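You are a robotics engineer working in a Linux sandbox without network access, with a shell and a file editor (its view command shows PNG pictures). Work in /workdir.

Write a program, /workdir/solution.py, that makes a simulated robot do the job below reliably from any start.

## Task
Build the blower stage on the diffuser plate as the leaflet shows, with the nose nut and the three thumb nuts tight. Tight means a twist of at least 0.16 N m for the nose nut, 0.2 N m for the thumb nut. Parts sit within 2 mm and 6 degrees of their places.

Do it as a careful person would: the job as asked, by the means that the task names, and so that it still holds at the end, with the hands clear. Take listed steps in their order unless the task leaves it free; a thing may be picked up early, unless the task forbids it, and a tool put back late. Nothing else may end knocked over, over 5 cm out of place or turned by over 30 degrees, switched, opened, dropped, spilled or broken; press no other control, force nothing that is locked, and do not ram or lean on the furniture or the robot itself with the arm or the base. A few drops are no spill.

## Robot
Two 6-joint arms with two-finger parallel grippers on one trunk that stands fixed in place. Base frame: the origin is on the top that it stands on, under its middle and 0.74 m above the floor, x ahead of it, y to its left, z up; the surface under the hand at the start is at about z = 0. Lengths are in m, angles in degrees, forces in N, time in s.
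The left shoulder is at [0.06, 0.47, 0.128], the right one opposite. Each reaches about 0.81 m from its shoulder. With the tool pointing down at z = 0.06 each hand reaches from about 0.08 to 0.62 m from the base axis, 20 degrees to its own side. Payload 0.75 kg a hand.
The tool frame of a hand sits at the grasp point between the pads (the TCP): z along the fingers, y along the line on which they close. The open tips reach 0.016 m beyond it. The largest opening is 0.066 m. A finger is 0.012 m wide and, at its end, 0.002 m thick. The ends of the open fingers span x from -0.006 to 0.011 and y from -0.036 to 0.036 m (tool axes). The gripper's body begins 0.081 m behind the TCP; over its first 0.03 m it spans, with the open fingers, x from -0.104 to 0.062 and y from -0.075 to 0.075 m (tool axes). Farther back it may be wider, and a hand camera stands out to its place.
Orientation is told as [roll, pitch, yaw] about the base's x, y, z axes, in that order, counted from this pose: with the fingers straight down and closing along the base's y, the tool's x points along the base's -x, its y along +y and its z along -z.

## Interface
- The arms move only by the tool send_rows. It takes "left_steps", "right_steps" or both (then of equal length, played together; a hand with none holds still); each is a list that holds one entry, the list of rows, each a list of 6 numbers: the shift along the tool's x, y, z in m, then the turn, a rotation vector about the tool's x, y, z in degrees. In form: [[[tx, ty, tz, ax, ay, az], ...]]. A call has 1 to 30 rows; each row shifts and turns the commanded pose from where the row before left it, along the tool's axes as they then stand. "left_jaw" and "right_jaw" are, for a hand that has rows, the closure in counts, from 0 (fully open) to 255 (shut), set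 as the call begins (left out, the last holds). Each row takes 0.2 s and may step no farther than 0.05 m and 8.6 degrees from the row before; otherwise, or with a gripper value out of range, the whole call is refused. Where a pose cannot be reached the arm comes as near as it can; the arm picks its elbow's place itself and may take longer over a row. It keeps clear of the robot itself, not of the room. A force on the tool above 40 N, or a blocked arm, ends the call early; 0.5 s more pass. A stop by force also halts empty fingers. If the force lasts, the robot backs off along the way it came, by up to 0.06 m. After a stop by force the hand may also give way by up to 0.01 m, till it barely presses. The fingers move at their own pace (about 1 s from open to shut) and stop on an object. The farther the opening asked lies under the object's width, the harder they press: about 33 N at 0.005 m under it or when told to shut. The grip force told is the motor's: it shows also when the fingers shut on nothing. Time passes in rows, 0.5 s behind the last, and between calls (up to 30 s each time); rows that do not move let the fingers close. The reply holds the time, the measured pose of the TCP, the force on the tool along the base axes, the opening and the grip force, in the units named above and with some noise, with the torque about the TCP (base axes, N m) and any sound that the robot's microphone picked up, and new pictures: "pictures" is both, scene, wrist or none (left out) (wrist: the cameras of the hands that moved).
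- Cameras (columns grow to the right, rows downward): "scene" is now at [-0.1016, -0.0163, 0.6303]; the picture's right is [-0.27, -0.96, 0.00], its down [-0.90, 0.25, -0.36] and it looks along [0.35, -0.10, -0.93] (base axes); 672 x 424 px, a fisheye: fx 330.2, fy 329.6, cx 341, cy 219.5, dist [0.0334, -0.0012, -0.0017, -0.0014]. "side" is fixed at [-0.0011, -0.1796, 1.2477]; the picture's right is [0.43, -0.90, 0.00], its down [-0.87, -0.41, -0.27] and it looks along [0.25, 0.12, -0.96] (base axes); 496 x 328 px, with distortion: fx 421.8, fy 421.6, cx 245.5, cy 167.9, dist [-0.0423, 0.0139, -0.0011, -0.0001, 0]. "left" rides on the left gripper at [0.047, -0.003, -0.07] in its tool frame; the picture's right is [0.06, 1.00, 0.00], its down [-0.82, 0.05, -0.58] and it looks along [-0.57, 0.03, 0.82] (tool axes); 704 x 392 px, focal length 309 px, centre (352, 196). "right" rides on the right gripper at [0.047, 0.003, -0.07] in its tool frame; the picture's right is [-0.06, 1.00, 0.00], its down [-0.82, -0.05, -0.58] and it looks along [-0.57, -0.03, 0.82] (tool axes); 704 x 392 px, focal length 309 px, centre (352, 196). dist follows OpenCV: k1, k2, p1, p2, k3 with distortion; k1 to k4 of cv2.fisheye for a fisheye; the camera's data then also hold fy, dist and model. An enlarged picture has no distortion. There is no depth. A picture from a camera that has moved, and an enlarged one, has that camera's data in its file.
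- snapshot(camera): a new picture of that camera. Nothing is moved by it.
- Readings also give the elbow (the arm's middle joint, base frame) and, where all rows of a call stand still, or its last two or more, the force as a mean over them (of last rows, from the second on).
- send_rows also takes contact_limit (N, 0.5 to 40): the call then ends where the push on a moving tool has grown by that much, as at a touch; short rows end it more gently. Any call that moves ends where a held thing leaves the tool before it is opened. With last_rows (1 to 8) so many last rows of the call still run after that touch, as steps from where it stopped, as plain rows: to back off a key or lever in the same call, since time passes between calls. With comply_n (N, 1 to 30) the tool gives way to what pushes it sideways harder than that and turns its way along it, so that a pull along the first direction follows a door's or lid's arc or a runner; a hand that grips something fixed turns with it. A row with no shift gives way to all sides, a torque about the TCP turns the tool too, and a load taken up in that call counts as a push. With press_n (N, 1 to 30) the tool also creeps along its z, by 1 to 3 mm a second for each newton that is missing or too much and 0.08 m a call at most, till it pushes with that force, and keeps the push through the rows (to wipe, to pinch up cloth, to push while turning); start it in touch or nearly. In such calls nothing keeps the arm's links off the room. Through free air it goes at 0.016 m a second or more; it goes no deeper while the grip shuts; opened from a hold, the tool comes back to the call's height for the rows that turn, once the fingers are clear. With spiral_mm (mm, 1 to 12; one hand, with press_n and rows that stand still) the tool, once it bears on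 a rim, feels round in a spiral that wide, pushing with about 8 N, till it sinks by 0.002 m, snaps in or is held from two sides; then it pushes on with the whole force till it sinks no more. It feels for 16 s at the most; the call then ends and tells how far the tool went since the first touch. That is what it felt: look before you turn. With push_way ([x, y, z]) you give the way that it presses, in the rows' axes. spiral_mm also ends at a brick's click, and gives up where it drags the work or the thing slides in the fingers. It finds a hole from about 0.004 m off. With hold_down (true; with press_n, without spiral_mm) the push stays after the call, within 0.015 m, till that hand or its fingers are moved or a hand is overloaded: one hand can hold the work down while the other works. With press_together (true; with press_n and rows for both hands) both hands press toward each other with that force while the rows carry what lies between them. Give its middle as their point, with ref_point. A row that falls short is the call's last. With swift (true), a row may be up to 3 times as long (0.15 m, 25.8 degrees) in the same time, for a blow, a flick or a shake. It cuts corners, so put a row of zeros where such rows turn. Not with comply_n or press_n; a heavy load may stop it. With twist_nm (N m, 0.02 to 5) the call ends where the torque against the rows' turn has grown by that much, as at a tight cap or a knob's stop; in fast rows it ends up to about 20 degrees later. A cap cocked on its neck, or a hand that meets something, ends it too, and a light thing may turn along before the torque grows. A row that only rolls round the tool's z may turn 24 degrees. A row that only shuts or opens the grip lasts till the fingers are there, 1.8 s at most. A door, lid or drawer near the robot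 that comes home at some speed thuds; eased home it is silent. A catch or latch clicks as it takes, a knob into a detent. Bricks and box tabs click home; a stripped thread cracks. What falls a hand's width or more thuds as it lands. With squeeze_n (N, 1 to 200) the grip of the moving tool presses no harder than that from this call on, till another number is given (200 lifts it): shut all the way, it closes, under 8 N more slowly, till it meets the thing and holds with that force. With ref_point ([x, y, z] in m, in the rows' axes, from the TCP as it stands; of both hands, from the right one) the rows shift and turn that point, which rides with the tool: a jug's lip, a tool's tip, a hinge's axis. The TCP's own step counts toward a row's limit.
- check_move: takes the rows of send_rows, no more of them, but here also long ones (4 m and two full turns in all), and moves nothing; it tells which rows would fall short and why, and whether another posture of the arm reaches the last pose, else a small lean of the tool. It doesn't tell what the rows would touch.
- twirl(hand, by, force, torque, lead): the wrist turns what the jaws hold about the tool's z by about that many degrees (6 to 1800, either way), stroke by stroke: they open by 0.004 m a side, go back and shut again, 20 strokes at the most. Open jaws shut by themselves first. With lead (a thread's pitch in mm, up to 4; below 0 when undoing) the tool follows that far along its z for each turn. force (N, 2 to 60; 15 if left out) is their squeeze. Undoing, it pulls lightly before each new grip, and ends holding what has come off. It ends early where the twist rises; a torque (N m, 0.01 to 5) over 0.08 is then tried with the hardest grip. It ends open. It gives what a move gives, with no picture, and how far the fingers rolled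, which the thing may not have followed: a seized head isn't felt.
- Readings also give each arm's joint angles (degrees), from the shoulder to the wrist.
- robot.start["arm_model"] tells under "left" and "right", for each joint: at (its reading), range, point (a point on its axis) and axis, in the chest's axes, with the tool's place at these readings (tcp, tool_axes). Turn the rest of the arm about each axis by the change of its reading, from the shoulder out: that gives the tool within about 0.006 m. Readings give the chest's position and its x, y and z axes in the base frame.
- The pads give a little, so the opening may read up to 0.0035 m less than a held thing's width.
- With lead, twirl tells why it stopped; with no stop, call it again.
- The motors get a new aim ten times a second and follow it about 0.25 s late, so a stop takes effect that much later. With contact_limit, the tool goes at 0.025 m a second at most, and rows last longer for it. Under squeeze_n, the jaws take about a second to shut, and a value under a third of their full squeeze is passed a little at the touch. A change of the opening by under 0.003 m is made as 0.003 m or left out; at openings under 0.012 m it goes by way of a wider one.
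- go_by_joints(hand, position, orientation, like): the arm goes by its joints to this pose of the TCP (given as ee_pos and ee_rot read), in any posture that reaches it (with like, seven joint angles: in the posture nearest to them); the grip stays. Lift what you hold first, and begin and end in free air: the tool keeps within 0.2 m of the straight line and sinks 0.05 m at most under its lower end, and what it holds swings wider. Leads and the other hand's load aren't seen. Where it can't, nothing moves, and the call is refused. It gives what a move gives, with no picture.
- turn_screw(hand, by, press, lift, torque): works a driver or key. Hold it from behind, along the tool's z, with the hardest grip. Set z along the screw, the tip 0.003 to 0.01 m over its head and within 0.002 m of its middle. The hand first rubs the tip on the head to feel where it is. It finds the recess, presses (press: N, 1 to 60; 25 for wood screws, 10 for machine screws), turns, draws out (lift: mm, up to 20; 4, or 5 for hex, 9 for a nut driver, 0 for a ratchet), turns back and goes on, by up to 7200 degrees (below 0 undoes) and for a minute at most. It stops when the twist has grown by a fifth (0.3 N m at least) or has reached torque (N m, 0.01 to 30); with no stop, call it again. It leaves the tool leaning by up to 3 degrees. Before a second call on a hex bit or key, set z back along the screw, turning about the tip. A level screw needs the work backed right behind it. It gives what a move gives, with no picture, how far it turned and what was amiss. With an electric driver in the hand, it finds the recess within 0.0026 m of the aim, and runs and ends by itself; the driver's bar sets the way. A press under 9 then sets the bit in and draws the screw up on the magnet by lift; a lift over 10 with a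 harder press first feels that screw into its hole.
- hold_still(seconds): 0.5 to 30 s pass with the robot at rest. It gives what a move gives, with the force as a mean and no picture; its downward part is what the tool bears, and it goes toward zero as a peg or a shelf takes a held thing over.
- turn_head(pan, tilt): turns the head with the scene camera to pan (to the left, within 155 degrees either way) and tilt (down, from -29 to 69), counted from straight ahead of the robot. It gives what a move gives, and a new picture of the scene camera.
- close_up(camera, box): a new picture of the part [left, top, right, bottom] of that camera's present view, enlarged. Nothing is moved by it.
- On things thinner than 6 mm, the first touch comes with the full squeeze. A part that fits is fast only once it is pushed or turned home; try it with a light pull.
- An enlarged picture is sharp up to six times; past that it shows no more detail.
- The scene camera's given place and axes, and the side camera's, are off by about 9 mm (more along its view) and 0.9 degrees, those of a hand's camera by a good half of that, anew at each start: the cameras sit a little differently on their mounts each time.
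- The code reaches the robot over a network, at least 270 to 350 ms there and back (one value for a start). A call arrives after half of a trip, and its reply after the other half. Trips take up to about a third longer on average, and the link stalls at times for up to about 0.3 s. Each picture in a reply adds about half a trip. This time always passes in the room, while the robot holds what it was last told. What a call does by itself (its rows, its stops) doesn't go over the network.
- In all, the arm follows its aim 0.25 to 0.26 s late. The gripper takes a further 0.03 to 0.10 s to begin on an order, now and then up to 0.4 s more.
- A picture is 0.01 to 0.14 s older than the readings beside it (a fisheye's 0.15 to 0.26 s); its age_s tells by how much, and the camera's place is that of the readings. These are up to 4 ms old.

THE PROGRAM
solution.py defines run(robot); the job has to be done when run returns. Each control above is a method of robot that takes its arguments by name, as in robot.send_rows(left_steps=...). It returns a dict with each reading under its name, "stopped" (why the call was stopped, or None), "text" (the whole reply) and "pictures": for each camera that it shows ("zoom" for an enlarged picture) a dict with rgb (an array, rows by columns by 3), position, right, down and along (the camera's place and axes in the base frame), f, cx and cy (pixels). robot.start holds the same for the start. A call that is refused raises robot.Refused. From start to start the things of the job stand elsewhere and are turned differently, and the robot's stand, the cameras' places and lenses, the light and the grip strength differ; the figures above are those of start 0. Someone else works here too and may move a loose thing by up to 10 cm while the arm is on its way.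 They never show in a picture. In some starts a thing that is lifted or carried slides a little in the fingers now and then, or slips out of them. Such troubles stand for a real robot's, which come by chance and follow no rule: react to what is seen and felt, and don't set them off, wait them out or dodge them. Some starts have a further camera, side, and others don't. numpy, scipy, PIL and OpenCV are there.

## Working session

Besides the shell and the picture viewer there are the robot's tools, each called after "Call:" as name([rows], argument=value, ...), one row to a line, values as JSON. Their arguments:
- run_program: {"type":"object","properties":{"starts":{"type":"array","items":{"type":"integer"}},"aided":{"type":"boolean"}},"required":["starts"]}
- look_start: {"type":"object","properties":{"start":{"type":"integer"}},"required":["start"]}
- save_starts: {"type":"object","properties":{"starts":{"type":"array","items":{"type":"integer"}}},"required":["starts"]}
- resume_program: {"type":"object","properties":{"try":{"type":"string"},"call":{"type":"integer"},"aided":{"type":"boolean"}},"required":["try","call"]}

Start 0 reads:
clock: 0.0
left_ee_pos: [0.3787, 0.3115, 0.2589]
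left_ee_rot: [0.3, 0.5, 0.0]
left_wrist_force: [0.2, -0.7, -0.1]
left_ft_torque: [-0.02, -0.03, -0.01]
left_opening: 0.066
left_grasp_force: 0.0
left_joint angles: [26.5, 0.1, 0.0, 84.1, -0.1, 96.5, 26.4]
left_elbow: [0.113, 0.4431, 0.428]
right_ee_pos: [0.3481, -0.0676, 0.2566]
right_ee_rot: [-0.7, 0.5, 0.1]
right_wrist_force: [0.1, 0.9, 0.5]
right_ft_torque: [0.07, 0.01, 0.02]
right_opening: 0.066
right_grasp_force: 0.1
right_joint angles: [54.4, 35.3, 0.0, 31.6, 0.0, 114.0, 54.2]
right_elbow: [0.1891, -0.289, 0.338]
chest position: [-0.0, -0.0, 0.128]
chest axes: [[1.0, 0.0004, 0.0], [-0.0004, 1.0, 0.0], [0.0, 0.0, 1.0]]
head pan, tilt: [-15.6, 68.8]
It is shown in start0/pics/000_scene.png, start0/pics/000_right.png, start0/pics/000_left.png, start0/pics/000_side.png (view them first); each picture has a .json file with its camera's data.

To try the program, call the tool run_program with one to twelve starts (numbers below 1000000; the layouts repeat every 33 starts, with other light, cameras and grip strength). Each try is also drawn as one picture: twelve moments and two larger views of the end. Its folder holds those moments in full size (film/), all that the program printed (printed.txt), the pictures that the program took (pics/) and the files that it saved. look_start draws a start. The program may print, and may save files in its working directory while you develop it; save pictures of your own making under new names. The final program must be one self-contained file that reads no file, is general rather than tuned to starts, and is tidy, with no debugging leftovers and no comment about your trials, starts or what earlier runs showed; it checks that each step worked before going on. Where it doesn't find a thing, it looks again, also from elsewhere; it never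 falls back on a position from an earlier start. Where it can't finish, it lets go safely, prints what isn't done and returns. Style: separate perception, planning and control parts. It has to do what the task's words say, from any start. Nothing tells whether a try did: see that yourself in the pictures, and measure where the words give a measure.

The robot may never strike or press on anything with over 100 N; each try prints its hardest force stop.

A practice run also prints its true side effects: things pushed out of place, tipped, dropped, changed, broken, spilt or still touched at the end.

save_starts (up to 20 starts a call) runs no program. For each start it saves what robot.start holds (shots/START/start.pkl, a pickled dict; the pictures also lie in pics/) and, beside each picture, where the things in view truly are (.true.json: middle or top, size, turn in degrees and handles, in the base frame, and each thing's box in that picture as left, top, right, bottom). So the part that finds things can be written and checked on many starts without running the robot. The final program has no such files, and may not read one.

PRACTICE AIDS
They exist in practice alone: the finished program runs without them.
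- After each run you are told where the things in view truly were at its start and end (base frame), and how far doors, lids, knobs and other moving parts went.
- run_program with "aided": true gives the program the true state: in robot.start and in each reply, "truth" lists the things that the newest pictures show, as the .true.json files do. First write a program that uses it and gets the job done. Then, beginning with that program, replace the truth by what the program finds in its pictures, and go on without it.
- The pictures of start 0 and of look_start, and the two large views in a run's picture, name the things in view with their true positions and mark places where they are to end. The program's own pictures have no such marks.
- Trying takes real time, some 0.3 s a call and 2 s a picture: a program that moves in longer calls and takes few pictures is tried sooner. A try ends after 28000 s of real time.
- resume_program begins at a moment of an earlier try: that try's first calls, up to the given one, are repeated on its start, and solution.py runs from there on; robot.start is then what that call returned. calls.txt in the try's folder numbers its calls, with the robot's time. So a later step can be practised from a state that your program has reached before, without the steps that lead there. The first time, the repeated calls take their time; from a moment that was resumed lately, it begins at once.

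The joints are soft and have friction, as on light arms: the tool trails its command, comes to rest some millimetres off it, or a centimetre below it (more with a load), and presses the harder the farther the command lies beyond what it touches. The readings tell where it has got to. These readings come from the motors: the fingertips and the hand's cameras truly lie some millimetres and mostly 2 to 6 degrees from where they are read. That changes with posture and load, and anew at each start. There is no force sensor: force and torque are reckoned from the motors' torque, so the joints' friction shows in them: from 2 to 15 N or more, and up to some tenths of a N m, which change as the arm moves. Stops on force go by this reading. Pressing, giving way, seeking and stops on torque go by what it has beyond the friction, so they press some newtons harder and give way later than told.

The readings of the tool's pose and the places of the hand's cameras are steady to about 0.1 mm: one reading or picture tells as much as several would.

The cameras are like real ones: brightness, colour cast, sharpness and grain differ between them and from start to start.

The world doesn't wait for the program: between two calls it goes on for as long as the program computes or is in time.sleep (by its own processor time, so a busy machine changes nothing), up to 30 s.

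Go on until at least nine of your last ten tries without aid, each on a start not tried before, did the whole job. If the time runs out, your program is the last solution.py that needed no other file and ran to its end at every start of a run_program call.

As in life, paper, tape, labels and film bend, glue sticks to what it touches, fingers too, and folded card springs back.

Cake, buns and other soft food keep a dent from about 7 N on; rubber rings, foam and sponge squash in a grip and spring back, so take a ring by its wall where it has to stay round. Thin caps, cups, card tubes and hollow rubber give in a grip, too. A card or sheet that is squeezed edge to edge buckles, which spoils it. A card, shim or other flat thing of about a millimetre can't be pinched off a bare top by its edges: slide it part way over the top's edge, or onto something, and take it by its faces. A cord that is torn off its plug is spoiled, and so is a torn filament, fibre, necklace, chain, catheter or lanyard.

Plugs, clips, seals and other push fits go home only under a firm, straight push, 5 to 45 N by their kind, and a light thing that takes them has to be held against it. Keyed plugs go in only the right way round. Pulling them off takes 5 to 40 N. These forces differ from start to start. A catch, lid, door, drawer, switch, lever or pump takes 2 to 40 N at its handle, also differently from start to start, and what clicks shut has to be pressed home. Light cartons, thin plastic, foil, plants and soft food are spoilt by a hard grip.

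```bash
cd /workdir; ls -laR . | head -60; cat start0/pics/*.json; nproc; free -g; python3 -V
```

```text
.:
total 16
drwxr-xr-x  4 agent agent 4096 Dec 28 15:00 .
drwxr-xr-x 22 root  root  4096 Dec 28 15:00 ..
drwxr-xr-x  2 agent agent 4096 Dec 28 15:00 pics
drwxr-xr-x  3 agent agent 4096 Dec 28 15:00 start0

./pics:
total 8
drwxr-xr-x 2 agent agent 4096 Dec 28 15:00 .
drwxr-xr-x 4 agent agent 4096 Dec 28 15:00 ..

./start0:
total 12
drwxr-xr-x 3 agent agent 4096 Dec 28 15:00 .
drwxr-xr-x 4 agent agent 4096 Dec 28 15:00 ..
drwxr-xr-x 2 agent agent 4096 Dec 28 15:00 pics

./start0/pics:
total 1388
drwxr-xr-x 2 agent agent   4096 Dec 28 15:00 .
drwxr-xr-x 3 agent agent   4096 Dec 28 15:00 ..
-rw-r--r-- 1 agent agent    196 Jan  1  1970 000_left.json
-rw-r--r-- 1 agent agent 371683 Jan  1  1970 000_left.png
-rw-r--r-- 1 agent agent    200 Jan  1  1970 000_right.json
-rw-r--r-- 1 agent agent 345665 Jan  1  1970 000_right.png
-rw-r--r-- 1 agent agent    276 Jan  1  1970 000_scene.json
-rw-r--r-- 1 agent agent 401518 Jan  1  1970 000_scene.png
-rw-r--r-- 1 agent agent    279 Jan  1  1970 000_side.json
-rw-r--r-- 1 agent agent 266369 Jan  1  1970 000_side.png
{"position": [0.3326, 0.3084, 0.3303], "right": [-0.0601, 0.9982, 0.0045], "down": [0.821, 0.0469, 0.569], "along": [0.5677, 0.0378, -0.8223], "f": 309.2, "cx": 352.0, "cy": 196.0, "age_s": 0.029}{"position": [0.3013, -0.0642, 0.3263], "right": [0.0571, 0.9983, -0.0154], "down": [0.8214, -0.0382, 0.569], "along": [0.5673, -0.0452, -0.8222], "f": 309.2, "cx": 352.0, "cy": 196.0, "age_s": 0.043}{"position": [-0.1016, -0.0163, 0.6303], "right": [-0.2678, -0.9635, 0.0], "down": [-0.898, 0.2496, -0.3624], "along": [0.3491, -0.097, -0.932], "f": 330.2, "cx": 341.0, "cy": 219.5, "fy": 329.6, "dist": [0.0334, -0.0012, -0.0017, -0.0014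], "model": "fisheye", "age_s": 0.215}{"position": [-0.0011, -0.1796, 1.2477], "right": [0.4288, -0.9034, 0.0], "down": [-0.8693, -0.4126, -0.2723], "along": [0.246, 0.1168, -0.9622], "f": 421.8, "cx": 245.5, "cy": 167.9, "fy": 421.6, "dist": [-0.0423, 0.0139, -0.0011, -0.0001, 0], "model": "radial", "age_s": 0.083}2
               total        used        free      shared  buff/cache   available
Mem:               3           0           3           0           0           3
Swap:              0           0           0
Python 3.13.15
```

View /workdir/start0/pics/000_scene.png

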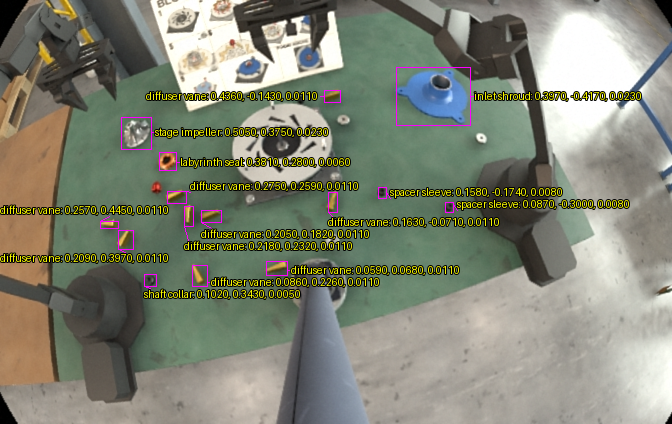

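View /workdir/start0/pics/000_right.png

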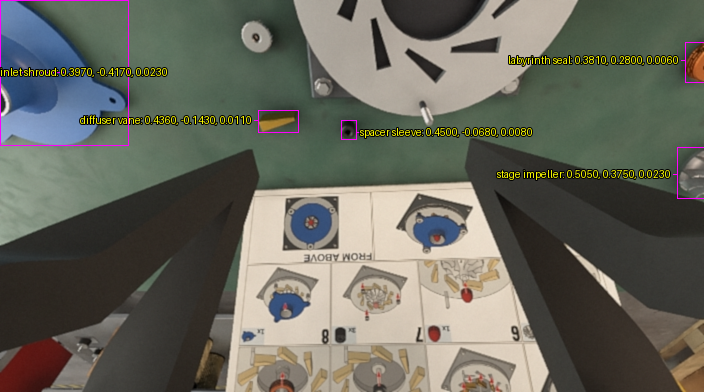

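View /workdir/start0/pics/000_left.png

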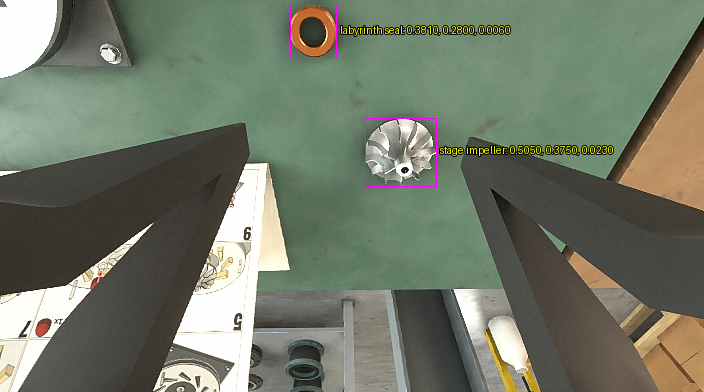

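View /workdir/start0/pics/000_side.png

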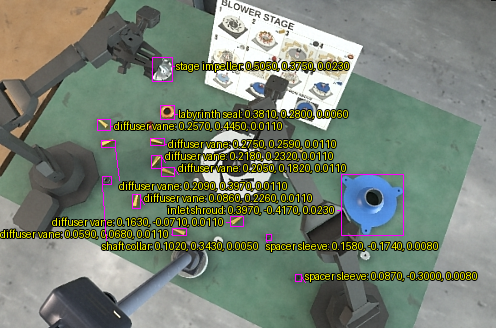

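Call:
save_starts(starts=[0,1,2,3,4,5,6,7,8,9,10,11,12,13,14,15,16,17,18,19])

```text
shots/0: start.pkl, pics/000_scene.true.json, pics/000_right.true.json, pics/000_left.true.json, pics/000_side.true.json
shots/1: start.pkl, pics/000_scene.true.json, pics/000_right.true.json, pics/000_left.true.json, pics/000_side.true.json
shots/2: start.pkl, pics/000_scene.true.json, pics/000_right.true.json, pics/000_left.true.json, pics/000_side.true.json
shots/3: start.pkl, pics/000_scene.true.json, pics/000_right.true.json, pics/000_left.true.json, pics/000_side.true.json
shots/4: start.pkl, pics/000_scene.true.json, pics/000_right.true.json, pics/000_left.true.json, pics/000_side.true.json
shots/5: start.pkl, pics/000_scene.true.json, pics/000_right.true.json, pics/000_left.true.json, pics/000_side.true.json
shots/6: start.pkl, pics/000_scene.true.json, pics/000_right.true.json, pics/000_left.true.json, pics/000_side.true.json
shots/7: start.pkl, pics/000_scene.true.json, pics/000_right.true.json, pics/000_left.true.json, pics/000_side.true.json
shots/8: start.pkl, pics/000_scene.true.json, pics/000_right.true.json, pics/000_left.true.json, pics/000_side.true.json
shots/9: start.pkl, pics/000_scene.true.json, pics/000_right.true.json, pics/000_left.true.json, pics/000_side.true.json
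shots/10: start.pkl, pics/000_scene.true.json, pics/000_right.true.json, pics/000_left.true.json, pics/000_side.true.json
shots/11: start.pkl, pics/000_scene.true.json, pics/000_right.true.json, pics/000_left.true.json, pics/000_side.true.json
shots/12: start.pkl, pics/000_scene.true.json, pics/000_right.true.json, pics/000_left.true.json, pics/000_side.true.json
shots/13: start.pkl, pics/000_scene.true.json, pics/000_right.true.json, pics/000_left.true.json, pics/000_side.true.json
shots/14: start.pkl, pics/000_scene.true.json, pics/000_right.true.json, pics/000_left.true.json, pics/000_side.true.json
shots/15: start.pkl, pics/000_scene.true.json, pics/000_right.true.json, pics/000_left.true.json, pics/000_side.true.json
shots/16: start.pkl, pics/000_scene.true.json, pics/000_right.true.json, pics/000_left.true.json, pics/000_side.true.json
shots/17: start.pkl, pics/000_scene.true.json, pics/000_right.true.json, pics/000_left.true.json, pics/000_side.true.json
shots/18: start.pkl, pics/000_scene.true.json, pics/000_right.true.json, pics/000_left.true.json, pics/000_side.true.json
shots/19: start.pkl, pics/000_scene.true.json, pics/000_right.true.json, pics/000_left.true.json, pics/000_side.true.json
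```

Call:
look_start(start=1)

```text
clock: 0.0
left_ee_pos: [0.3335, 0.1212, 0.2578]
left_ee_rot: [0.6, 0.4, 0.0]
left_wrist_force: [-0.9, -0.1, -0.9]
left_ft_torque: [0.0, 0.01, -0.01]
left_opening: 0.066
left_grasp_force: 0.1
left_joint angles: [51.9, 18.7, 0.0, 58.9, 0.0, 103.1, 51.9]
left_elbow: [0.154, 0.3499, 0.3929]
right_ee_pos: [0.2737, -0.0957, 0.2974]
right_ee_rot: [-0.6, 0.2, 0.0]
right_wrist_force: [0.3, 0.4, -0.3]
right_ft_torque: [0.03, 0.01, 0.01]
right_opening: 0.066
right_grasp_force: 0.0
right_joint angles: [60.3, 18.5, 0.0, 51.3, -0.1, 110.9, 60.2]
right_elbow: [0.1349, -0.3382, 0.3941]
chest position: [-0.0, -0.0002, 0.1278]
chest axes: [[1.0, 0.0, 0.0], [0.0, 1.0, 0.0], [0.0, 0.0, 1.0]]
head pan, tilt: [3.2, 68.8]
pictures: runs/002_start1/pics/000_scene.png, runs/002_start1/pics/000_right.png, runs/002_start1/pics/000_left.png, runs/002_start1/pics/000_side.png
```

```bash
cd /workdir; ls shots/0 shots/0/pics; for c in scene right left side; do echo $c; cat shots/0/pics/000_$c.true.json; echo; done; python3 -c "
import pickle
d=pickle.load(open('shots/0/start.pkl','rb'))
for k,v in d.items():
    if k=='pictures':
        for c,p in v.items(): print(c,{a:(b if a!='rgb' else b.shape) for a,b in p.items()})
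    else: print(k,v)
"; pip list 2>/dev/null
```

```text
shots/0:
pics
start.pkl

shots/0/pics:
000_left.json
000_left.png
000_left.true.json
000_right.json
000_right.png
000_right.true.json
000_scene.json
000_scene.png
000_scene.true.json
000_side.json
000_side.png
000_side.true.json
scene
{"time_s": 0.0, "things": [{"name": "diffuser vane", "centre": [0.275, 0.259, 0.011], "size": [0.038, 0.012, 0.021], "yaw": 97.0, "tilt": 0, "foot_top_z": [0.0, 0.021], "box": [167, 191, 186, 203]}, {"name": "diffuser vane", "centre": [0.163, -0.071, 0.011], "size": [0.038, 0.012, 0.021], "yaw": 149.0, "tilt": 0, "foot_top_z": [0.0, 0.021], "box": [328, 192, 337, 212]}, {"name": "diffuser vane", "centre": [0.205, 0.182, 0.011], "size": [0.038, 0.012, 0.021], "yaw": 92.0, "tilt": 0, "foot_top_z": [0.0, 0.021], "box": [201, 210, 221, 222]}, {"name": "diffuser vane", "centre": [0.257, 0.445, 0.011], "size": [0.038, 0.012, 0.021], "yaw": -103.0, "tilt": 0, "foot_top_z": [0.0, 0.021], "box": [100, 221, 118, 228]}, {"name": "diffuser vane", "centre": [0.059, 0.068, 0.011], "size": [0.038, 0.012, 0.021], "yaw": -85.0, "tilt": 0, "foot_top_z": [0.0, 0.021], "box": [266, 261, 287, 275]}, {"name": "diffuser vane", "centre": [0.218, 0.232, 0.011], "size": [0.038, 0.012, 0.021], "yaw": -6.0, "tilt": 0, "foot_top_z": [0.0, 0.021], "box": [184, 206, 193, 226]}, {"name": "diffuser vane", "centre": [0.209, 0.397, 0.011], "size": [0.038, 0.012, 0.021], "yaw": 137.0, "tilt": 0, "foot_top_z": [0.0, 0.021], "box": [118, 230, 133, 249]}, {"name": "diffuser vane", "centre": [0.436, -0.143, 0.011], "size": [0.038, 0.012, 0.021], "yaw": -77.0, "tilt": 0, "foot_top_z": [0.0, 0.021], "box": [324, 90, 340, 102]}, {"name": "diffuser vane", "centre": [0.086, 0.226, 0.011], "size": [0.038, 0.012, 0.021], "yaw": -164.0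, "tilt": 0, "foot_top_z": [0.0, 0.021], "box": [192, 265, 207, 286]}, {"name": "shaft collar", "centre": [0.102, 0.343, 0.005], "size": [0.022, 0.022, 0.01], "yaw": -175.0, "tilt": 0, "foot_top_z": [0.0, 0.01], "box": [144, 274, 156, 286]}, {"name": "labyrinth seal", "centre": [0.381, 0.28, 0.006], "size": [0.041, 0.041, 0.012], "yaw": 106.0, "tilt": 0, "foot_top_z": [0.0, 0.012], "box": [159, 152, 176, 170]}, {"name": "stage impeller", "centre": [0.505, 0.375, 0.023], "size": [0.08, 0.08, 0.046], "yaw": 130.0, "tilt": 0, "foot_top_z": [0.0, 0.046], "box": [121, 117, 151, 149]}, {"name": "inlet shroud", "centre": [0.397, -0.417, 0.023], "size": [0.187, 0.186, 0.046], "yaw": -137.0, "tilt": 0, "foot_top_z": [0.0, 0.046], "box": [396, 67, 470, 125]}, {"name": "spacer sleeve", "centre": [0.158, -0.174, 0.008], "size": [0.016, 0.016, 0.016], "yaw": 70.0, "tilt": 0, "foot_top_z": [0.0, 0.016], "box": [378, 187, 386, 198]}, {"name": "spacer sleeve", "centre": [0.087, -0.3, 0.008], "size": [0.016, 0.016, 0.016], "yaw": -27.0, "tilt": 0, "foot_top_z": [0.0, 0.016], "box": [445, 202, 453, 212]}, {"name": "spacer sleeve", "centre": [0.45, -0.068, 0.008], "size": [0.016, 0.016, 0.016], "yaw": -170.0, "tilt": 0, "foot_top_z": [0.0, 0.016]}]}
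right
{"time_s": 0.0, "things": [{"name": "diffuser vane", "centre": [0.275, 0.259, 0.011], "size": [0.038, 0.012, 0.021], "yaw": 97.0, "tilt": 0, "foot_top_z": [0.0, 0.021]}, {"name": "diffuser vane", "centre": [0.163, -0.071, 0.011], "size": [0.038, 0.012, 0.021], "yaw": 149.0, "tilt": 0, "foot_top_z": [0.0, 0.021]}, {"name": "diffuser vane", "centre": [0.205, 0.182, 0.011], "size": [0.038, 0.012, 0.021], "yaw": 92.0, "tilt": 0, "foot_top_z": [0.0, 0.021]}, {"name": "diffuser vane", "centre": [0.257, 0.445, 0.011], "size": [0.038, 0.012, 0.021], "yaw": -103.0, "tilt": 0, "foot_top_z": [0.0, 0.021]}, {"name": "diffuser vane", "centre": [0.059, 0.068, 0.011], "size": [0.038, 0.012, 0.021], "yaw": -85.0, "tilt": 0, "foot_top_z": [0.0, 0.021]}, {"name": "diffuser vane", "centre": [0.218, 0.232, 0.011], "size": [0.038, 0.012, 0.021], "yaw": -6.0, "tilt": 0, "foot_top_z": [0.0, 0.021]}, {"name": "diffuser vane", "centre": [0.209, 0.397, 0.011], "size": [0.038, 0.012, 0.021], "yaw": 137.0, "tilt": 0, "foot_top_z": [0.0, 0.021]}, {"name": "diffuser vane", "centre": [0.436, -0.143, 0.011], "size": [0.038, 0.012, 0.021], "yaw": -77.0, "tilt": 0, "foot_top_z": [0.0, 0.021], "box": [258, 110, 298, 132]}, {"name": "diffuser vane", "centre": [0.086, 0.226, 0.011], "size": [0.038, 0.012, 0.021], "yaw": -164.0, "tilt": 0, "foot_top_z": [0.0, 0.021]}, {"name": "shaft collar", "centre": [0.102, 0.343, 0.005], "size": [0.022, 0.022, 0.01], "yaw": -175.0, "tilt": 0, "foot_top_z": [0.0, 0.01]}, {"name": "labyrinth seal", "centre": [0.381, 0.28, 0.006], "size": [0.041, 0.041, 0.012], "yaw": 106.0, "tilt": 0, "foot_top_z": [0.0, 0.012], "box": [685, 42, 704, 82]}, {"name": "stage impeller", "centre": [0.505, 0.375, 0.023], "size": [0.08, 0.08, 0.046], "yaw": 130.0, "tilt": 0, "foot_top_z": [0.0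, 0.046], "box": [677, 147, 704, 198]}, {"name": "inlet shroud", "centre": [0.397, -0.417, 0.023], "size": [0.187, 0.186, 0.046], "yaw": -137.0, "tilt": 0, "foot_top_z": [0.0, 0.046], "box": [0, 0, 128, 145]}, {"name": "spacer sleeve", "centre": [0.158, -0.174, 0.008], "size": [0.016, 0.016, 0.016], "yaw": 70.0, "tilt": 0, "foot_top_z": [0.0, 0.016]}, {"name": "spacer sleeve", "centre": [0.087, -0.3, 0.008], "size": [0.016, 0.016, 0.016], "yaw": -27.0, "tilt": 0, "foot_top_z": [0.0, 0.016]}, {"name": "spacer sleeve", "centre": [0.45, -0.068, 0.008], "size": [0.016, 0.016, 0.016], "yaw": -170.0, "tilt": 0, "foot_top_z": [0.0, 0.016], "box": [341, 120, 356, 139]}]}
left
{"time_s": 0.0, "things": [{"name": "diffuser vane", "centre": [0.275, 0.259, 0.011], "size": [0.038, 0.012, 0.021], "yaw": 97.0, "tilt": 0, "foot_top_z": [0.0, 0.021]}, {"name": "diffuser vane", "centre": [0.163, -0.071, 0.011], "size": [0.038, 0.012, 0.021], "yaw": 149.0, "tilt": 0, "foot_top_z": [0.0, 0.021]}, {"name": "diffuser vane", "centre": [0.205, 0.182, 0.011], "size": [0.038, 0.012, 0.021], "yaw": 92.0, "tilt": 0, "foot_top_z": [0.0, 0.021]}, {"name": "diffuser vane", "centre": [0.257, 0.445, 0.011], "size": [0.038, 0.012, 0.021], "yaw": -103.0, "tilt": 0, "foot_top_z": [0.0, 0.021]}, {"name": "diffuser vane", "centre": [0.059, 0.068, 0.011], "size": [0.038, 0.012, 0.021], "yaw": -85.0, "tilt": 0, "foot_top_z": [0.0, 0.021]}, {"name": "diffuser vane", "centre": [0.218, 0.232, 0.011], "size": [0.038, 0.012, 0.021], "yaw": -6.0, "tilt": 0, "foot_top_z": [0.0, 0.021]}, {"name": "diffuser vane", "centre": [0.209, 0.397, 0.011], "size": [0.038, 0.012, 0.021], "yaw": 137.0, "tilt": 0, "foot_top_z": [0.0, 0.021]}, {"name": "diffuser vane", "centre": [0.436, -0.143, 0.011], "size": [0.038, 0.012, 0.021],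 "yaw": -77.0, "tilt": 0, "foot_top_z": [0.0, 0.021]}, {"name": "diffuser vane", "centre": [0.086, 0.226, 0.011], "size": [0.038, 0.012, 0.021], "yaw": -164.0, "tilt": 0, "foot_top_z": [0.0, 0.021]}, {"name": "shaft collar", "centre": [0.102, 0.343, 0.005], "size": [0.022, 0.022, 0.01], "yaw": -175.0, "tilt": 0, "foot_top_z": [0.0, 0.01]}, {"name": "labyrinth seal", "centre": [0.381, 0.28, 0.006], "size": [0.041, 0.041, 0.012], "yaw": 106.0, "tilt": 0, "foot_top_z": [0.0, 0.012], "box": [290, 5, 336, 57]}, {"name": "stage impeller", "centre": [0.505, 0.375, 0.023], "size": [0.08, 0.08, 0.046], "yaw": 130.0, "tilt": 0, "foot_top_z": [0.0, 0.046], "box": [365, 118, 436, 186]}, {"name": "inlet shroud", "centre": [0.397, -0.417, 0.023], "size": [0.187, 0.186, 0.046], "yaw": -137.0, "tilt": 0, "foot_top_z": [0.0, 0.046]}, {"name": "spacer sleeve", "centre": [0.158, -0.174, 0.008], "size": [0.016, 0.016, 0.016], "yaw": 70.0, "tilt": 0, "foot_top_z": [0.0, 0.016]}, {"name": "spacer sleeve", "centre": [0.087, -0.3, 0.008], "size": [0.016, 0.016, 0.016], "yaw": -27.0, "tilt": 0, "foot_top_z": [0.0, 0.016]}, {"name": "spacer sleeve", "centre": [0.45, -0.068, 0.008], "size": [0.016, 0.016, 0.016], "yaw": -170.0, "tilt": 0, "foot_top_z": [0.0, 0.016]}]}
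side
{"time_s": 0.0, "things": [{"name": "diffuser vane", "centre": [0.275, 0.259, 0.011], "size": [0.038, 0.012, 0.021], "yaw": 97.0, "tilt": 0, "foot_top_z": [0.0, 0.021], "box": [150, 138, 164, 145]}, {"name": "diffuser vane", "centre": [0.163, -0.071, 0.011], "size": [0.038, 0.012, 0.021], "yaw": 149.0, "tilt": 0, "foot_top_z": [0.0, 0.021], "box": [230, 216, 243, 226]}, {"name": "diffuser vane", "centre": [0.205, 0.182, 0.011], "size": [0.038, 0.012, 0.021], "yaw": 92.0, "tilt": 0, "foot_top_z": [0.0, 0.021], "box": [161, 167, 174, 176]}, {"name": "diffuser vane", "centre": [0.257, 0.445, 0.011], "size": [0.038, 0.012, 0.021], "yaw": -103.0, "tilt": 0, "foot_top_z": [0.0, 0.021], "box": [97, 119, 110, 130]}, {"name": "diffuser vane", "centre": [0.059, 0.068, 0.011], "size": [0.038, 0.012, 0.021], "yaw": -85.0, "tilt": 0, "foot_top_z": [0.0, 0.021], "box": [172, 228, 186, 235]}, {"name": "diffuser vane", "centre": [0.218, 0.232, 0.011], "size": [0.038, 0.012, 0.021], "yaw": -6.0, "tilt": 0, "foot_top_z": [0.0, 0.021], "box": [151, 155, 161, 168]}, {"name": "diffuser vane", "centre": [0.209, 0.397, 0.011], "size": [0.038, 0.012, 0.021], "yaw": 137.0, "tilt": 0, "foot_top_z": [0.0, 0.021], "box": [101, 140, 115, 147]}, {"name": "diffuser vane", "centre": [0.436, -0.143, 0.011], "size": [0.038, 0.012, 0.021], "yaw": -77.0, "tilt": 0, "foot_top_z": [0.0, 0.021]}, {"name": "diffuser vane", "centre": [0.086, 0.226, 0.011], "size": [0.038, 0.012, 0.021], "yaw": -164.0, "tilt": 0, "foot_top_z": [0.0, 0.021], "box": [132, 194, 140, 208]}, {"name": "shaft collar", "centre": [0.102, 0.343, 0.005], "size": [0.022, 0.022, 0.01], "yaw": -175.0, "tilt": 0, "foot_top_z": [0.0, 0.01], "box": [102, 176, 111, 184]}, {"name": "labyrinth seal", "centre": [0.381, 0.28, 0.006], "size": [0.041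, 0.041, 0.012], "yaw": 106.0, "tilt": 0, "foot_top_z": [0.0, 0.012], "box": [160, 105, 174, 119]}, {"name": "stage impeller", "centre": [0.505, 0.375, 0.023], "size": [0.08, 0.08, 0.046], "yaw": 130.0, "tilt": 0, "foot_top_z": [0.0, 0.046], "box": [152, 57, 172, 81]}, {"name": "inlet shroud", "centre": [0.397, -0.417, 0.023], "size": [0.187, 0.186, 0.046], "yaw": -137.0, "tilt": 0, "foot_top_z": [0.0, 0.046], "box": [341, 174, 403, 235]}, {"name": "spacer sleeve", "centre": [0.158, -0.174, 0.008], "size": [0.016, 0.016, 0.016], "yaw": 70.0, "tilt": 0, "foot_top_z": [0.0, 0.016], "box": [266, 234, 271, 240]}, {"name": "spacer sleeve", "centre": [0.087, -0.3, 0.008], "size": [0.016, 0.016, 0.016], "yaw": -27.0, "tilt": 0, "foot_top_z": [0.0, 0.016], "box": [295, 274, 301, 281]}, {"name": "spacer sleeve", "centre": [0.45, -0.068, 0.008], "size": [0.016, 0.016, 0.016], "yaw": -170.0, "tilt": 0, "foot_top_z": [0.0, 0.016]}]}
stopped None
text clock: 0.0
left_ee_pos: [0.3787, 0.3115, 0.2589]
left_ee_rot: [0.3, 0.5, 0.0]
left_wrist_force: [0.2, -0.7, -0.1]
left_ft_torque: [-0.02, -0.03, -0.01]
left_opening: 0.066
left_grasp_force: 0.0
left_joint angles: [26.5, 0.1, 0.0, 84.1, -0.1, 96.5, 26.4]
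left_elbow: [0.113, 0.4431, 0.428]
right_ee_pos: [0.3481, -0.0676, 0.2566]
right_ee_rot: [-0.7, 0.5, 0.1]
right_wrist_force: [0.1, 0.9, 0.5]
right_ft_torque: [0.07, 0.01, 0.02]
right_opening: 0.066
right_grasp_force: 0.1
right_joint angles: [54.4, 35.3, 0.0, 31.6, 0.0, 114.0, 54.2]
right_elbow: [0.1891, -0.289, 0.338]
chest position: [-0.0, -0.0, 0.128]
chest axes: [[1.0, 0.0004, 0.0], [-0.0004, 1.0, 0.0], [0.0, 0.0, 1.0]]
head pan, tilt: [-15.6, 68.8]
clock 0.0
left_ee_pos [0.3787, 0.3115, 0.2589]
left_ee_rot [0.3, 0.5, 0.0]
left_wrist_force [0.2, -0.7, -0.1]
left_ft_torque [-0.02, -0.03, -0.01]
left_opening 0.066
left_grasp_force 0.0
left_joint angles [26.5, 0.1, 0.0, 84.1, -0.1, 96.5, 26.4]
left_elbow [0.113, 0.4431, 0.428]
right_ee_pos [0.3481, -0.0676, 0.2566]
right_ee_rot [-0.7, 0.5, 0.1]
right_wrist_force [0.1, 0.9, 0.5]
right_ft_torque [0.07, 0.01, 0.02]
right_opening 0.066
right_grasp_force 0.1
right_joint angles [54.4, 35.3, 0.0, 31.6, 0.0, 114.0, 54.2]
right_elbow [0.1891, -0.289, 0.338]
chest position [-0.0, -0.0, 0.128]
chest axes [[1.0, 0.0004, 0.0], [-0.0004, 1.0, 0.0], [0.0, 0.0, 1.0]]
head pan, tilt [-15.6, 68.8]
scene {'position': array([-0.1016, -0.0163,  0.6303]), 'right': array([-0.2678, -0.9635,  0.    ]), 'down': array([-0.898 ,  0.2496, -0.3624]), 'along': array([ 0.3491, -0.097 , -0.932 ]), 'f': 330.2, 'cx': 341.0, 'cy': 219.5, 'fy': 329.6, 'dist': array([ 0.0334, -0.0012, -0.0017, -0.0014]), 'model': 'fisheye', 'age_s': 0.215, 'rgb': (424, 672, 3)}
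right {'position': array([ 0.3013, -0.0642,  0.3263]), 'right': array([ 0.0571,  0.9983, -0.0154]), 'down': array([ 0.8214, -0.0382,  0.569 ]), 'along': array([ 0.5673, -0.0452, -0.8222]), 'f': 309.2, 'cx': 352.0, 'cy': 196.0, 'age_s': 0.043, 'rgb': (392, 704, 3)}
left {'position': array([0.3326, 0.3084, 0.3303]), 'right': array([-0.0601,  0.9982,  0.0045]), 'down': array([0.821 , 0.0469, 0.569 ]), 'along': array([ 0.5677,  0.0378, -0.8223]), 'f': 309.2, 'cx': 352.0, 'cy': 196.0, 'age_s': 0.029, 'rgb': (392, 704, 3)}
side {'position': array([-1.1000e-03, -1.7960e-01,  1.2477e+00]), 'right': array([ 0.4288, -0.9034,  0.    ]), 'down': array([-0.8693, -0.4126, -0.2723]), 'along': array([ 0.246 ,  0.1168, -0.9622]), 'f': 421.8, 'cx': 245.5, 'cy': 167.9, 'fy': 421.6, 'dist': array([-0.0423,  0.0139, -0.0011, -0.0001,  0.    ]), 'model': 'radial', 'age_s': 0.083, 'rgb': (328, 496, 3)}
arm_model {'left': {'at': [26.51, 0.07, 0.0, 84.06, -0.08, 96.48, 26.41], 'range': [[-175.0, 175.0], [-104.0, 70.0], [0.0, 0.0], [2.0, 178.0], [-175.0, 175.0], [-105.0, 126.0], [-175.0, 175.0]], 'point': [[0.06, 0.47, -0.048], [0.06, 0.47, 0.0], [0.06, 0.47, 0.0], [0.1136, 0.4433, 0.3], [0.2916, 0.3545, 0.3204], [0.3806, 0.3101, 0.3307], [0.3797, 0.3107, 0.2259]], 'axis': [[0.0, 0.0, -1.0], [0.4464, 0.8948, 0.0], [0.0, 0.0, 0.0], [0.4464, 0.8948, 0.0], [-0.8901, 0.444, -0.1023], [0.4463, 0.8949, 0.0014], [0.0088, -0.006, 0.9999]], 'slides': [False, False, False, False, False, False, False], 'tcp': [0.3789, 0.3112, 0.1309], 'tool_axes': [[-1.0, 0.0008, 0.0081], [0.0008, 1.0, 0.006], [-0.008, 0.006, -1.0]]}, 'right': {'at': [54.37, 35.31, 0.0, 31.57, 0.02, 114.02, 54.23], 'range': [[-175.0, 175.0], [-104.0, 70.0], [0.0, 0.0], [2.0, 178.0], [-175.0, 175.0], [-105.0, 126.0], [-175.0, 175.0]], 'point':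 [[0.06, -0.47, -0.048], [0.06, -0.47, 0.0], [0.06, -0.47, 0.0], [0.1893, -0.2895, 0.2104], [0.2965, -0.14, 0.2889], [0.35, -0.0653, 0.3282], [0.349, -0.0666, 0.2235]], 'axis': [[0.0, 0.0, 1.0], [-0.8128, 0.5825, 0.0], [0.0, 0.0, 0.0], [-0.8128, 0.5825, 0.0], [0.5357, 0.7476, 0.3926], [-0.8129, 0.5824, 0.0003], [-0.0095, -0.0127, -0.9999]], 'slides': [False, False, False, False, False, False, False], 'tcp': [0.3482, -0.0678, 0.1285], 'tool_axes': [[-1.0, -0.0017, 0.0087], [-0.0018, 0.9999, -0.0127], [-0.0087, -0.0127, -0.9999]]}}
```

View /workdir/runs/002_start1/pics/000_scene.png

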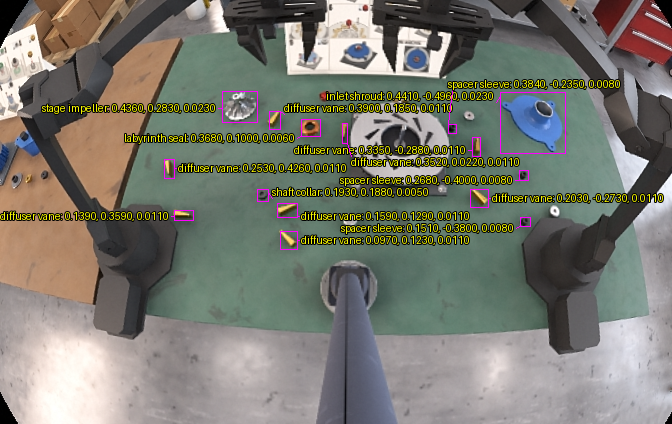

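Call:
save_starts(starts=[20,21,22,23,24,25,26,27,28,29,30,31,32])

```text
shots/20: start.pkl, pics/000_scene.true.json, pics/000_right.true.json, pics/000_left.true.json, pics/000_side.true.json
shots/21: start.pkl, pics/000_scene.true.json, pics/000_right.true.json, pics/000_left.true.json, pics/000_side.true.json
shots/22: start.pkl, pics/000_scene.true.json, pics/000_right.true.json, pics/000_left.true.json, pics/000_side.true.json
shots/23: start.pkl, pics/000_scene.true.json, pics/000_right.true.json, pics/000_left.true.json, pics/000_side.true.json
shots/24: start.pkl, pics/000_scene.true.json, pics/000_right.true.json, pics/000_left.true.json, pics/000_side.true.json
shots/25: start.pkl, pics/000_scene.true.json, pics/000_right.true.json, pics/000_left.true.json, pics/000_side.true.json
shots/26: start.pkl, pics/000_scene.true.json, pics/000_right.true.json, pics/000_left.true.json, pics/000_side.true.json
shots/27: start.pkl, pics/000_scene.true.json, pics/000_right.true.json, pics/000_left.true.json, pics/000_side.true.json
shots/28: start.pkl, pics/000_scene.true.json, pics/000_right.true.json, pics/000_left.true.json, pics/000_side.true.json
shots/29: start.pkl, pics/000_scene.true.json, pics/000_right.true.json, pics/000_left.true.json, pics/000_side.true.json
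shots/30: start.pkl, pics/000_scene.true.json, pics/000_right.true.json, pics/000_left.true.json, pics/000_side.true.json
shots/31: start.pkl, pics/000_scene.true.json, pics/000_right.true.json, pics/000_left.true.json, pics/000_side.true.json
shots/32: start.pkl, pics/000_scene.true.json, pics/000_right.true.json, pics/000_left.true.json, pics/000_side.true.json
```

```bash
cd /workdir; python3 -c "
import numpy, scipy, cv2, PIL
print(numpy.__version__, scipy.__version__, cv2.__version__, PIL.__version__)
try:
    import matplotlib; print('mpl')
except Exception as e: print(e)
"; which gcc g++ cc; 
cat > /workdir/mont.py <<'EOF'
import sys, cv2, numpy as np
def montage(files, out, cols=3, scale=1.0, labels=None):
    ims=[cv2.imread(f) if isinstance(f,str) else f for f in files]
    ims=[cv2.resize(i,None,fx=scale,fy=scale,interpolation=cv2.INTER_AREA if scale<1 else cv2.INTER_CUBIC) for i in ims]
    h=max(i.shape[0] for i in ims); w=max(i.shape[1] for i in ims)
    rows=(len(ims)+cols-1)//cols
    M=np.zeros((rows*h,cols*w,3),np.uint8)
    for k,i in enumerate(ims):
        r,c=divmod(k,cols)
        M[r*h:r*h+i.shape[0],c*w:c*w+i.shape[1]]=i
        lab=labels[k] if labels else (files[k].split('/')[-1] if isinstance(files[k],str) else str(k))
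        cv2.putText(M,lab,(c*w+3,r*h+14),cv2.FONT_HERSHEY_SIMPLEX,0.45,(0,255,255),1)
    cv2.imwrite(out,M)
if __name__=='__main__':
    montage(sys.argv[4:],sys.argv[1],int(sys.argv[2]),float(sys.argv[3]))
EOF
mkdir -p v; python3 - <<'EOF'
import pickle,cv2,sys
sys.path.insert(0,'/workdir')
from mont import montage
ims=[];labs=[]
for s in range(33):
    d=pickle.load(open(f'/workdir/shots/{s}/start.pkl','rb'))
    ims.append(d['pictures']['scene']['rgb'][:,:,::-1].copy());labs.append(str(s))
    print(s,list(d['pictures']),d['head pan, tilt'],d['pictures']['scene']['position'],d['pictures']['scene']['f'],d['pictures']['left']['f'],d['pictures']['right']['f'],d['arm_model']['left']['point'][1],d['chest position'])
montage(ims[:9],'/workdir/v/a.png',3,1.0,labs[:9])
montage(ims[9:21],'/workdir/v/b.png',3,0.9,labs[9:21])
montage(ims[21:],'/workdir/v/c.png',3,0.9,labs[21:])
EOF
```

```text
2.3.5 1.16.1 4.12.0 12.3.0
No module named 'matplotlib'
0 ['scene', 'right', 'left', 'side'] [-15.6, 68.8] [-0.1016 -0.0163  0.6303] 330.2 309.2 309.2 [0.06, 0.47, 0.0] [-0.0, -0.0, 0.128]
1 ['scene', 'right', 'left', 'side'] [3.2, 68.8] [-0.0996  0.0034  0.6302] 330.2 309.2 309.2 [0.06, 0.47, 0.0] [-0.0, -0.0002, 0.1278]
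2 ['scene', 'right', 'left', 'side'] [-6.4, 68.8] [-0.0999 -0.0068  0.6302] 330.2 309.2 309.2 [0.06, 0.47, 0.0] [-0.0, 0.0003, 0.1281]
3 ['scene', 'right', 'left', 'side'] [-14.4, 68.8] [-0.1013 -0.0151  0.6303] 330.2 309.2 309.2 [0.06, 0.47, 0.0] [-0.0001, -0.0, 0.1279]
4 ['scene', 'right', 'left', 'side'] [9.6, 68.8] [-0.1003  0.01    0.6303] 330.2 309.2 309.2 [0.06, 0.47, 0.0] [-0.0, -0.0, 0.1281]
5 ['scene', 'right', 'left', 'side'] [-11.8, 55.5] [-0.0829 -0.0161  0.6464] 330.2 309.2 309.2 [0.06, 0.47, 0.0] [-0.0002, -0.0, 0.128]
6 ['scene', 'right', 'left', 'side'] [-7.1, 56.4] [-0.0828 -0.0097  0.6453] 330.2 309.2 309.2 [0.06, 0.47, 0.0] [0.0002, -0.0001, 0.1278]
7 ['scene', 'right', 'left', 'side'] [-28.0, 54.4] [-0.0892 -0.0377  0.6481] 330.2 309.2 309.2 [0.06, 0.47, 0.0] [0.0001, -0.0001, 0.1281]
8 ['scene', 'right', 'left', 'side'] [-15.0, 43.7] [-0.0715 -0.0237  0.6641] 330.2 309.2 309.2 [0.06, 0.47, 0.0] [-0.0002, 0.0002, 0.128]
9 ['scene', 'right', 'left', 'side'] [0.7, 63.4] [-0.0916  0.0008  0.6363] 330.2 309.2 309.2 [0.06, 0.47, 0.0] [-0.0001, -0.0001, 0.1279]
10 ['scene', 'right', 'left', 'side'] [-4.5, 47.7] [-0.0726 -0.007   0.6577] 330.2 309.2 309.2 [0.06, 0.47, 0.0] [-0.0, 0.0001, 0.1279]
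11 ['scene', 'right', 'left', 'side'] [-3.0, 45.3] [-0.07   -0.0046  0.6615] 330.2 309.2 309.2 [0.06, 0.47, 0.0] [-0.0001, 0.0, 0.1279]
12 ['scene', 'right', 'left', 'side'] [-4.8, 68.8] [-0.0986 -0.0052  0.6275] 330.2 309.2 309.2 [0.06, 0.47, 0.0] [-0.0, -0.0001, 0.1279]
13 ['scene', 'right', 'left', 'side'] [1.8, 68.8] [-0.0994  0.002   0.6303] 330.2 309.2 309.2 [0.06, 0.47, 0.0] [0.0, 0.0001, 0.1279]
14 ['scene', 'right', 'left', 'side'] [-16.9, 68.8] [-0.1021 -0.0176  0.6303] 330.2 309.2 309.2 [0.06, 0.47, 0.0] [0.0, 0.0001, 0.1282]
15 ['scene', 'right', 'left', 'side'] [-8.0, 43.0] [-0.0687 -0.0129  0.6653] 330.2 309.2 309.2 [0.06, 0.47, 0.0] [0.0, 0.0001, 0.1281]
16 ['scene', 'right', 'left', 'side'] [-8.1, 66.5] [-0.0967 -0.009   0.6327] 330.2 309.2 309.2 [0.06, 0.47, 0.0] [-0.0001, -0.0001, 0.128]
17 ['scene', 'right', 'left', 'side'] [-20.2, 45.1] [-0.0753 -0.0311  0.6617] 330.2 309.2 309.2 [0.06, 0.47, 0.0] [-0.0, -0.0002, 0.1279]
18 ['scene', 'right', 'left', 'side'] [10.7, 61.8] [-0.0906  0.0131  0.6382] 330.2 309.2 309.2 [0.06, 0.47, 0.0] [0.0001, 0.0, 0.1281]
19 ['scene', 'right', 'left', 'side'] [-14.3, 66.1] [-0.0975 -0.016   0.6332] 330.2 309.2 309.2 [0.06, 0.47, 0.0] [-0.0, -0.0001, 0.1279]
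20 ['scene', 'right', 'left', 'side'] [-7.9, 68.8] [-0.1    -0.0083  0.6302] 330.2 309.2 309.2 [0.06, 0.47, 0.0] [0.0, 0.0001, 0.1278]
21 ['scene', 'right', 'left', 'side'] [-14.3, 53.5] [-0.0813 -0.0201  0.6492] 330.2 309.2 309.2 [0.06, 0.47, 0.0] [0.0, 0.0002, 0.128]
22 ['scene', 'right', 'left', 'side'] [-6.7, 67.3] [-0.0976 -0.0073  0.6318] 330.2 309.2 309.2 [0.06, 0.47, 0.0] [-0.0001, -0.0001, 0.1278]
23 ['scene', 'right', 'left', 'side'] [1.9, 48.3] [-0.0729  0.003   0.6569] 330.2 309.2 309.2 [0.06, 0.47, 0.0] [-0.0002, 0.0002, 0.128]
24 ['scene', 'right', 'left', 'side'] [-16.4, 53.4] [-0.082  -0.0229  0.6493] 330.2 309.2 309.2 [0.06, 0.47, 0.0] [0.0, 0.0, 0.1279]
25 ['scene', 'right', 'left', 'side'] [-4.3, 68.8] [-0.0996 -0.0045  0.6303] 330.2 309.2 309.2 [0.06, 0.47, 0.0] [0.0001, 0.0, 0.128]
26 ['scene', 'right', 'left', 'side'] [12.9, 68.8] [-0.101   0.0135  0.6303] 330.2 309.2 309.2 [0.06, 0.47, 0.0] [0.0, 0.0001, 0.128]
27 ['scene', 'right', 'left', 'side'] [7.8, 49.4] [-0.0749  0.0117  0.6553] 330.2 309.2 309.2 [0.06, 0.47, 0.0] [-0.0, 0.0001, 0.1281]
28 ['scene', 'right', 'left', 'side'] [-2.7, 56.2] [-0.0821 -0.0037  0.6455] 330.2 309.2 309.2 [0.06, 0.47, 0.0] [-0.0001, -0.0002, 0.1281]
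29 ['scene', 'right', 'left', 'side'] [-10.3, 47.8] [-0.0738 -0.0157  0.6576] 330.2 309.2 309.2 [0.06, 0.47, 0.0] [-0.0001, -0.0001, 0.1281]
30 ['scene', 'right', 'left', 'side'] [-3.3, 68.8] [-0.0996 -0.0035  0.6302] 330.2 309.2 309.2 [0.06, 0.47, 0.0] [0.0001, 0.0, 0.128]
31 ['scene', 'right', 'left', 'side'] [3.0, 63.0] [-0.0911  0.0036  0.6368] 330.2 309.2 309.2 [0.06, 0.47, 0.0] [0.0, 0.0, 0.1279]
32 ['scene', 'right', 'left', 'side'] [7.7, 54.4] [-0.0806  0.0108  0.648 ] 330.2 309.2 309.2 [0.06, 0.47, 0.0] [0.0001, -0.0001, 0.1279]which: no gcc in (/usr/local/sbin:/usr/local/bin:/usr/sbin:/usr/bin:/sbin:/bin)
which: no g++ in (/usr/local/sbin:/usr/local/bin:/usr/sbin:/usr/bin:/sbin:/bin)
which: no cc in (/usr/local/sbin:/usr/local/bin:/usr/sbin:/usr/bin:/sbin:/bin)
```

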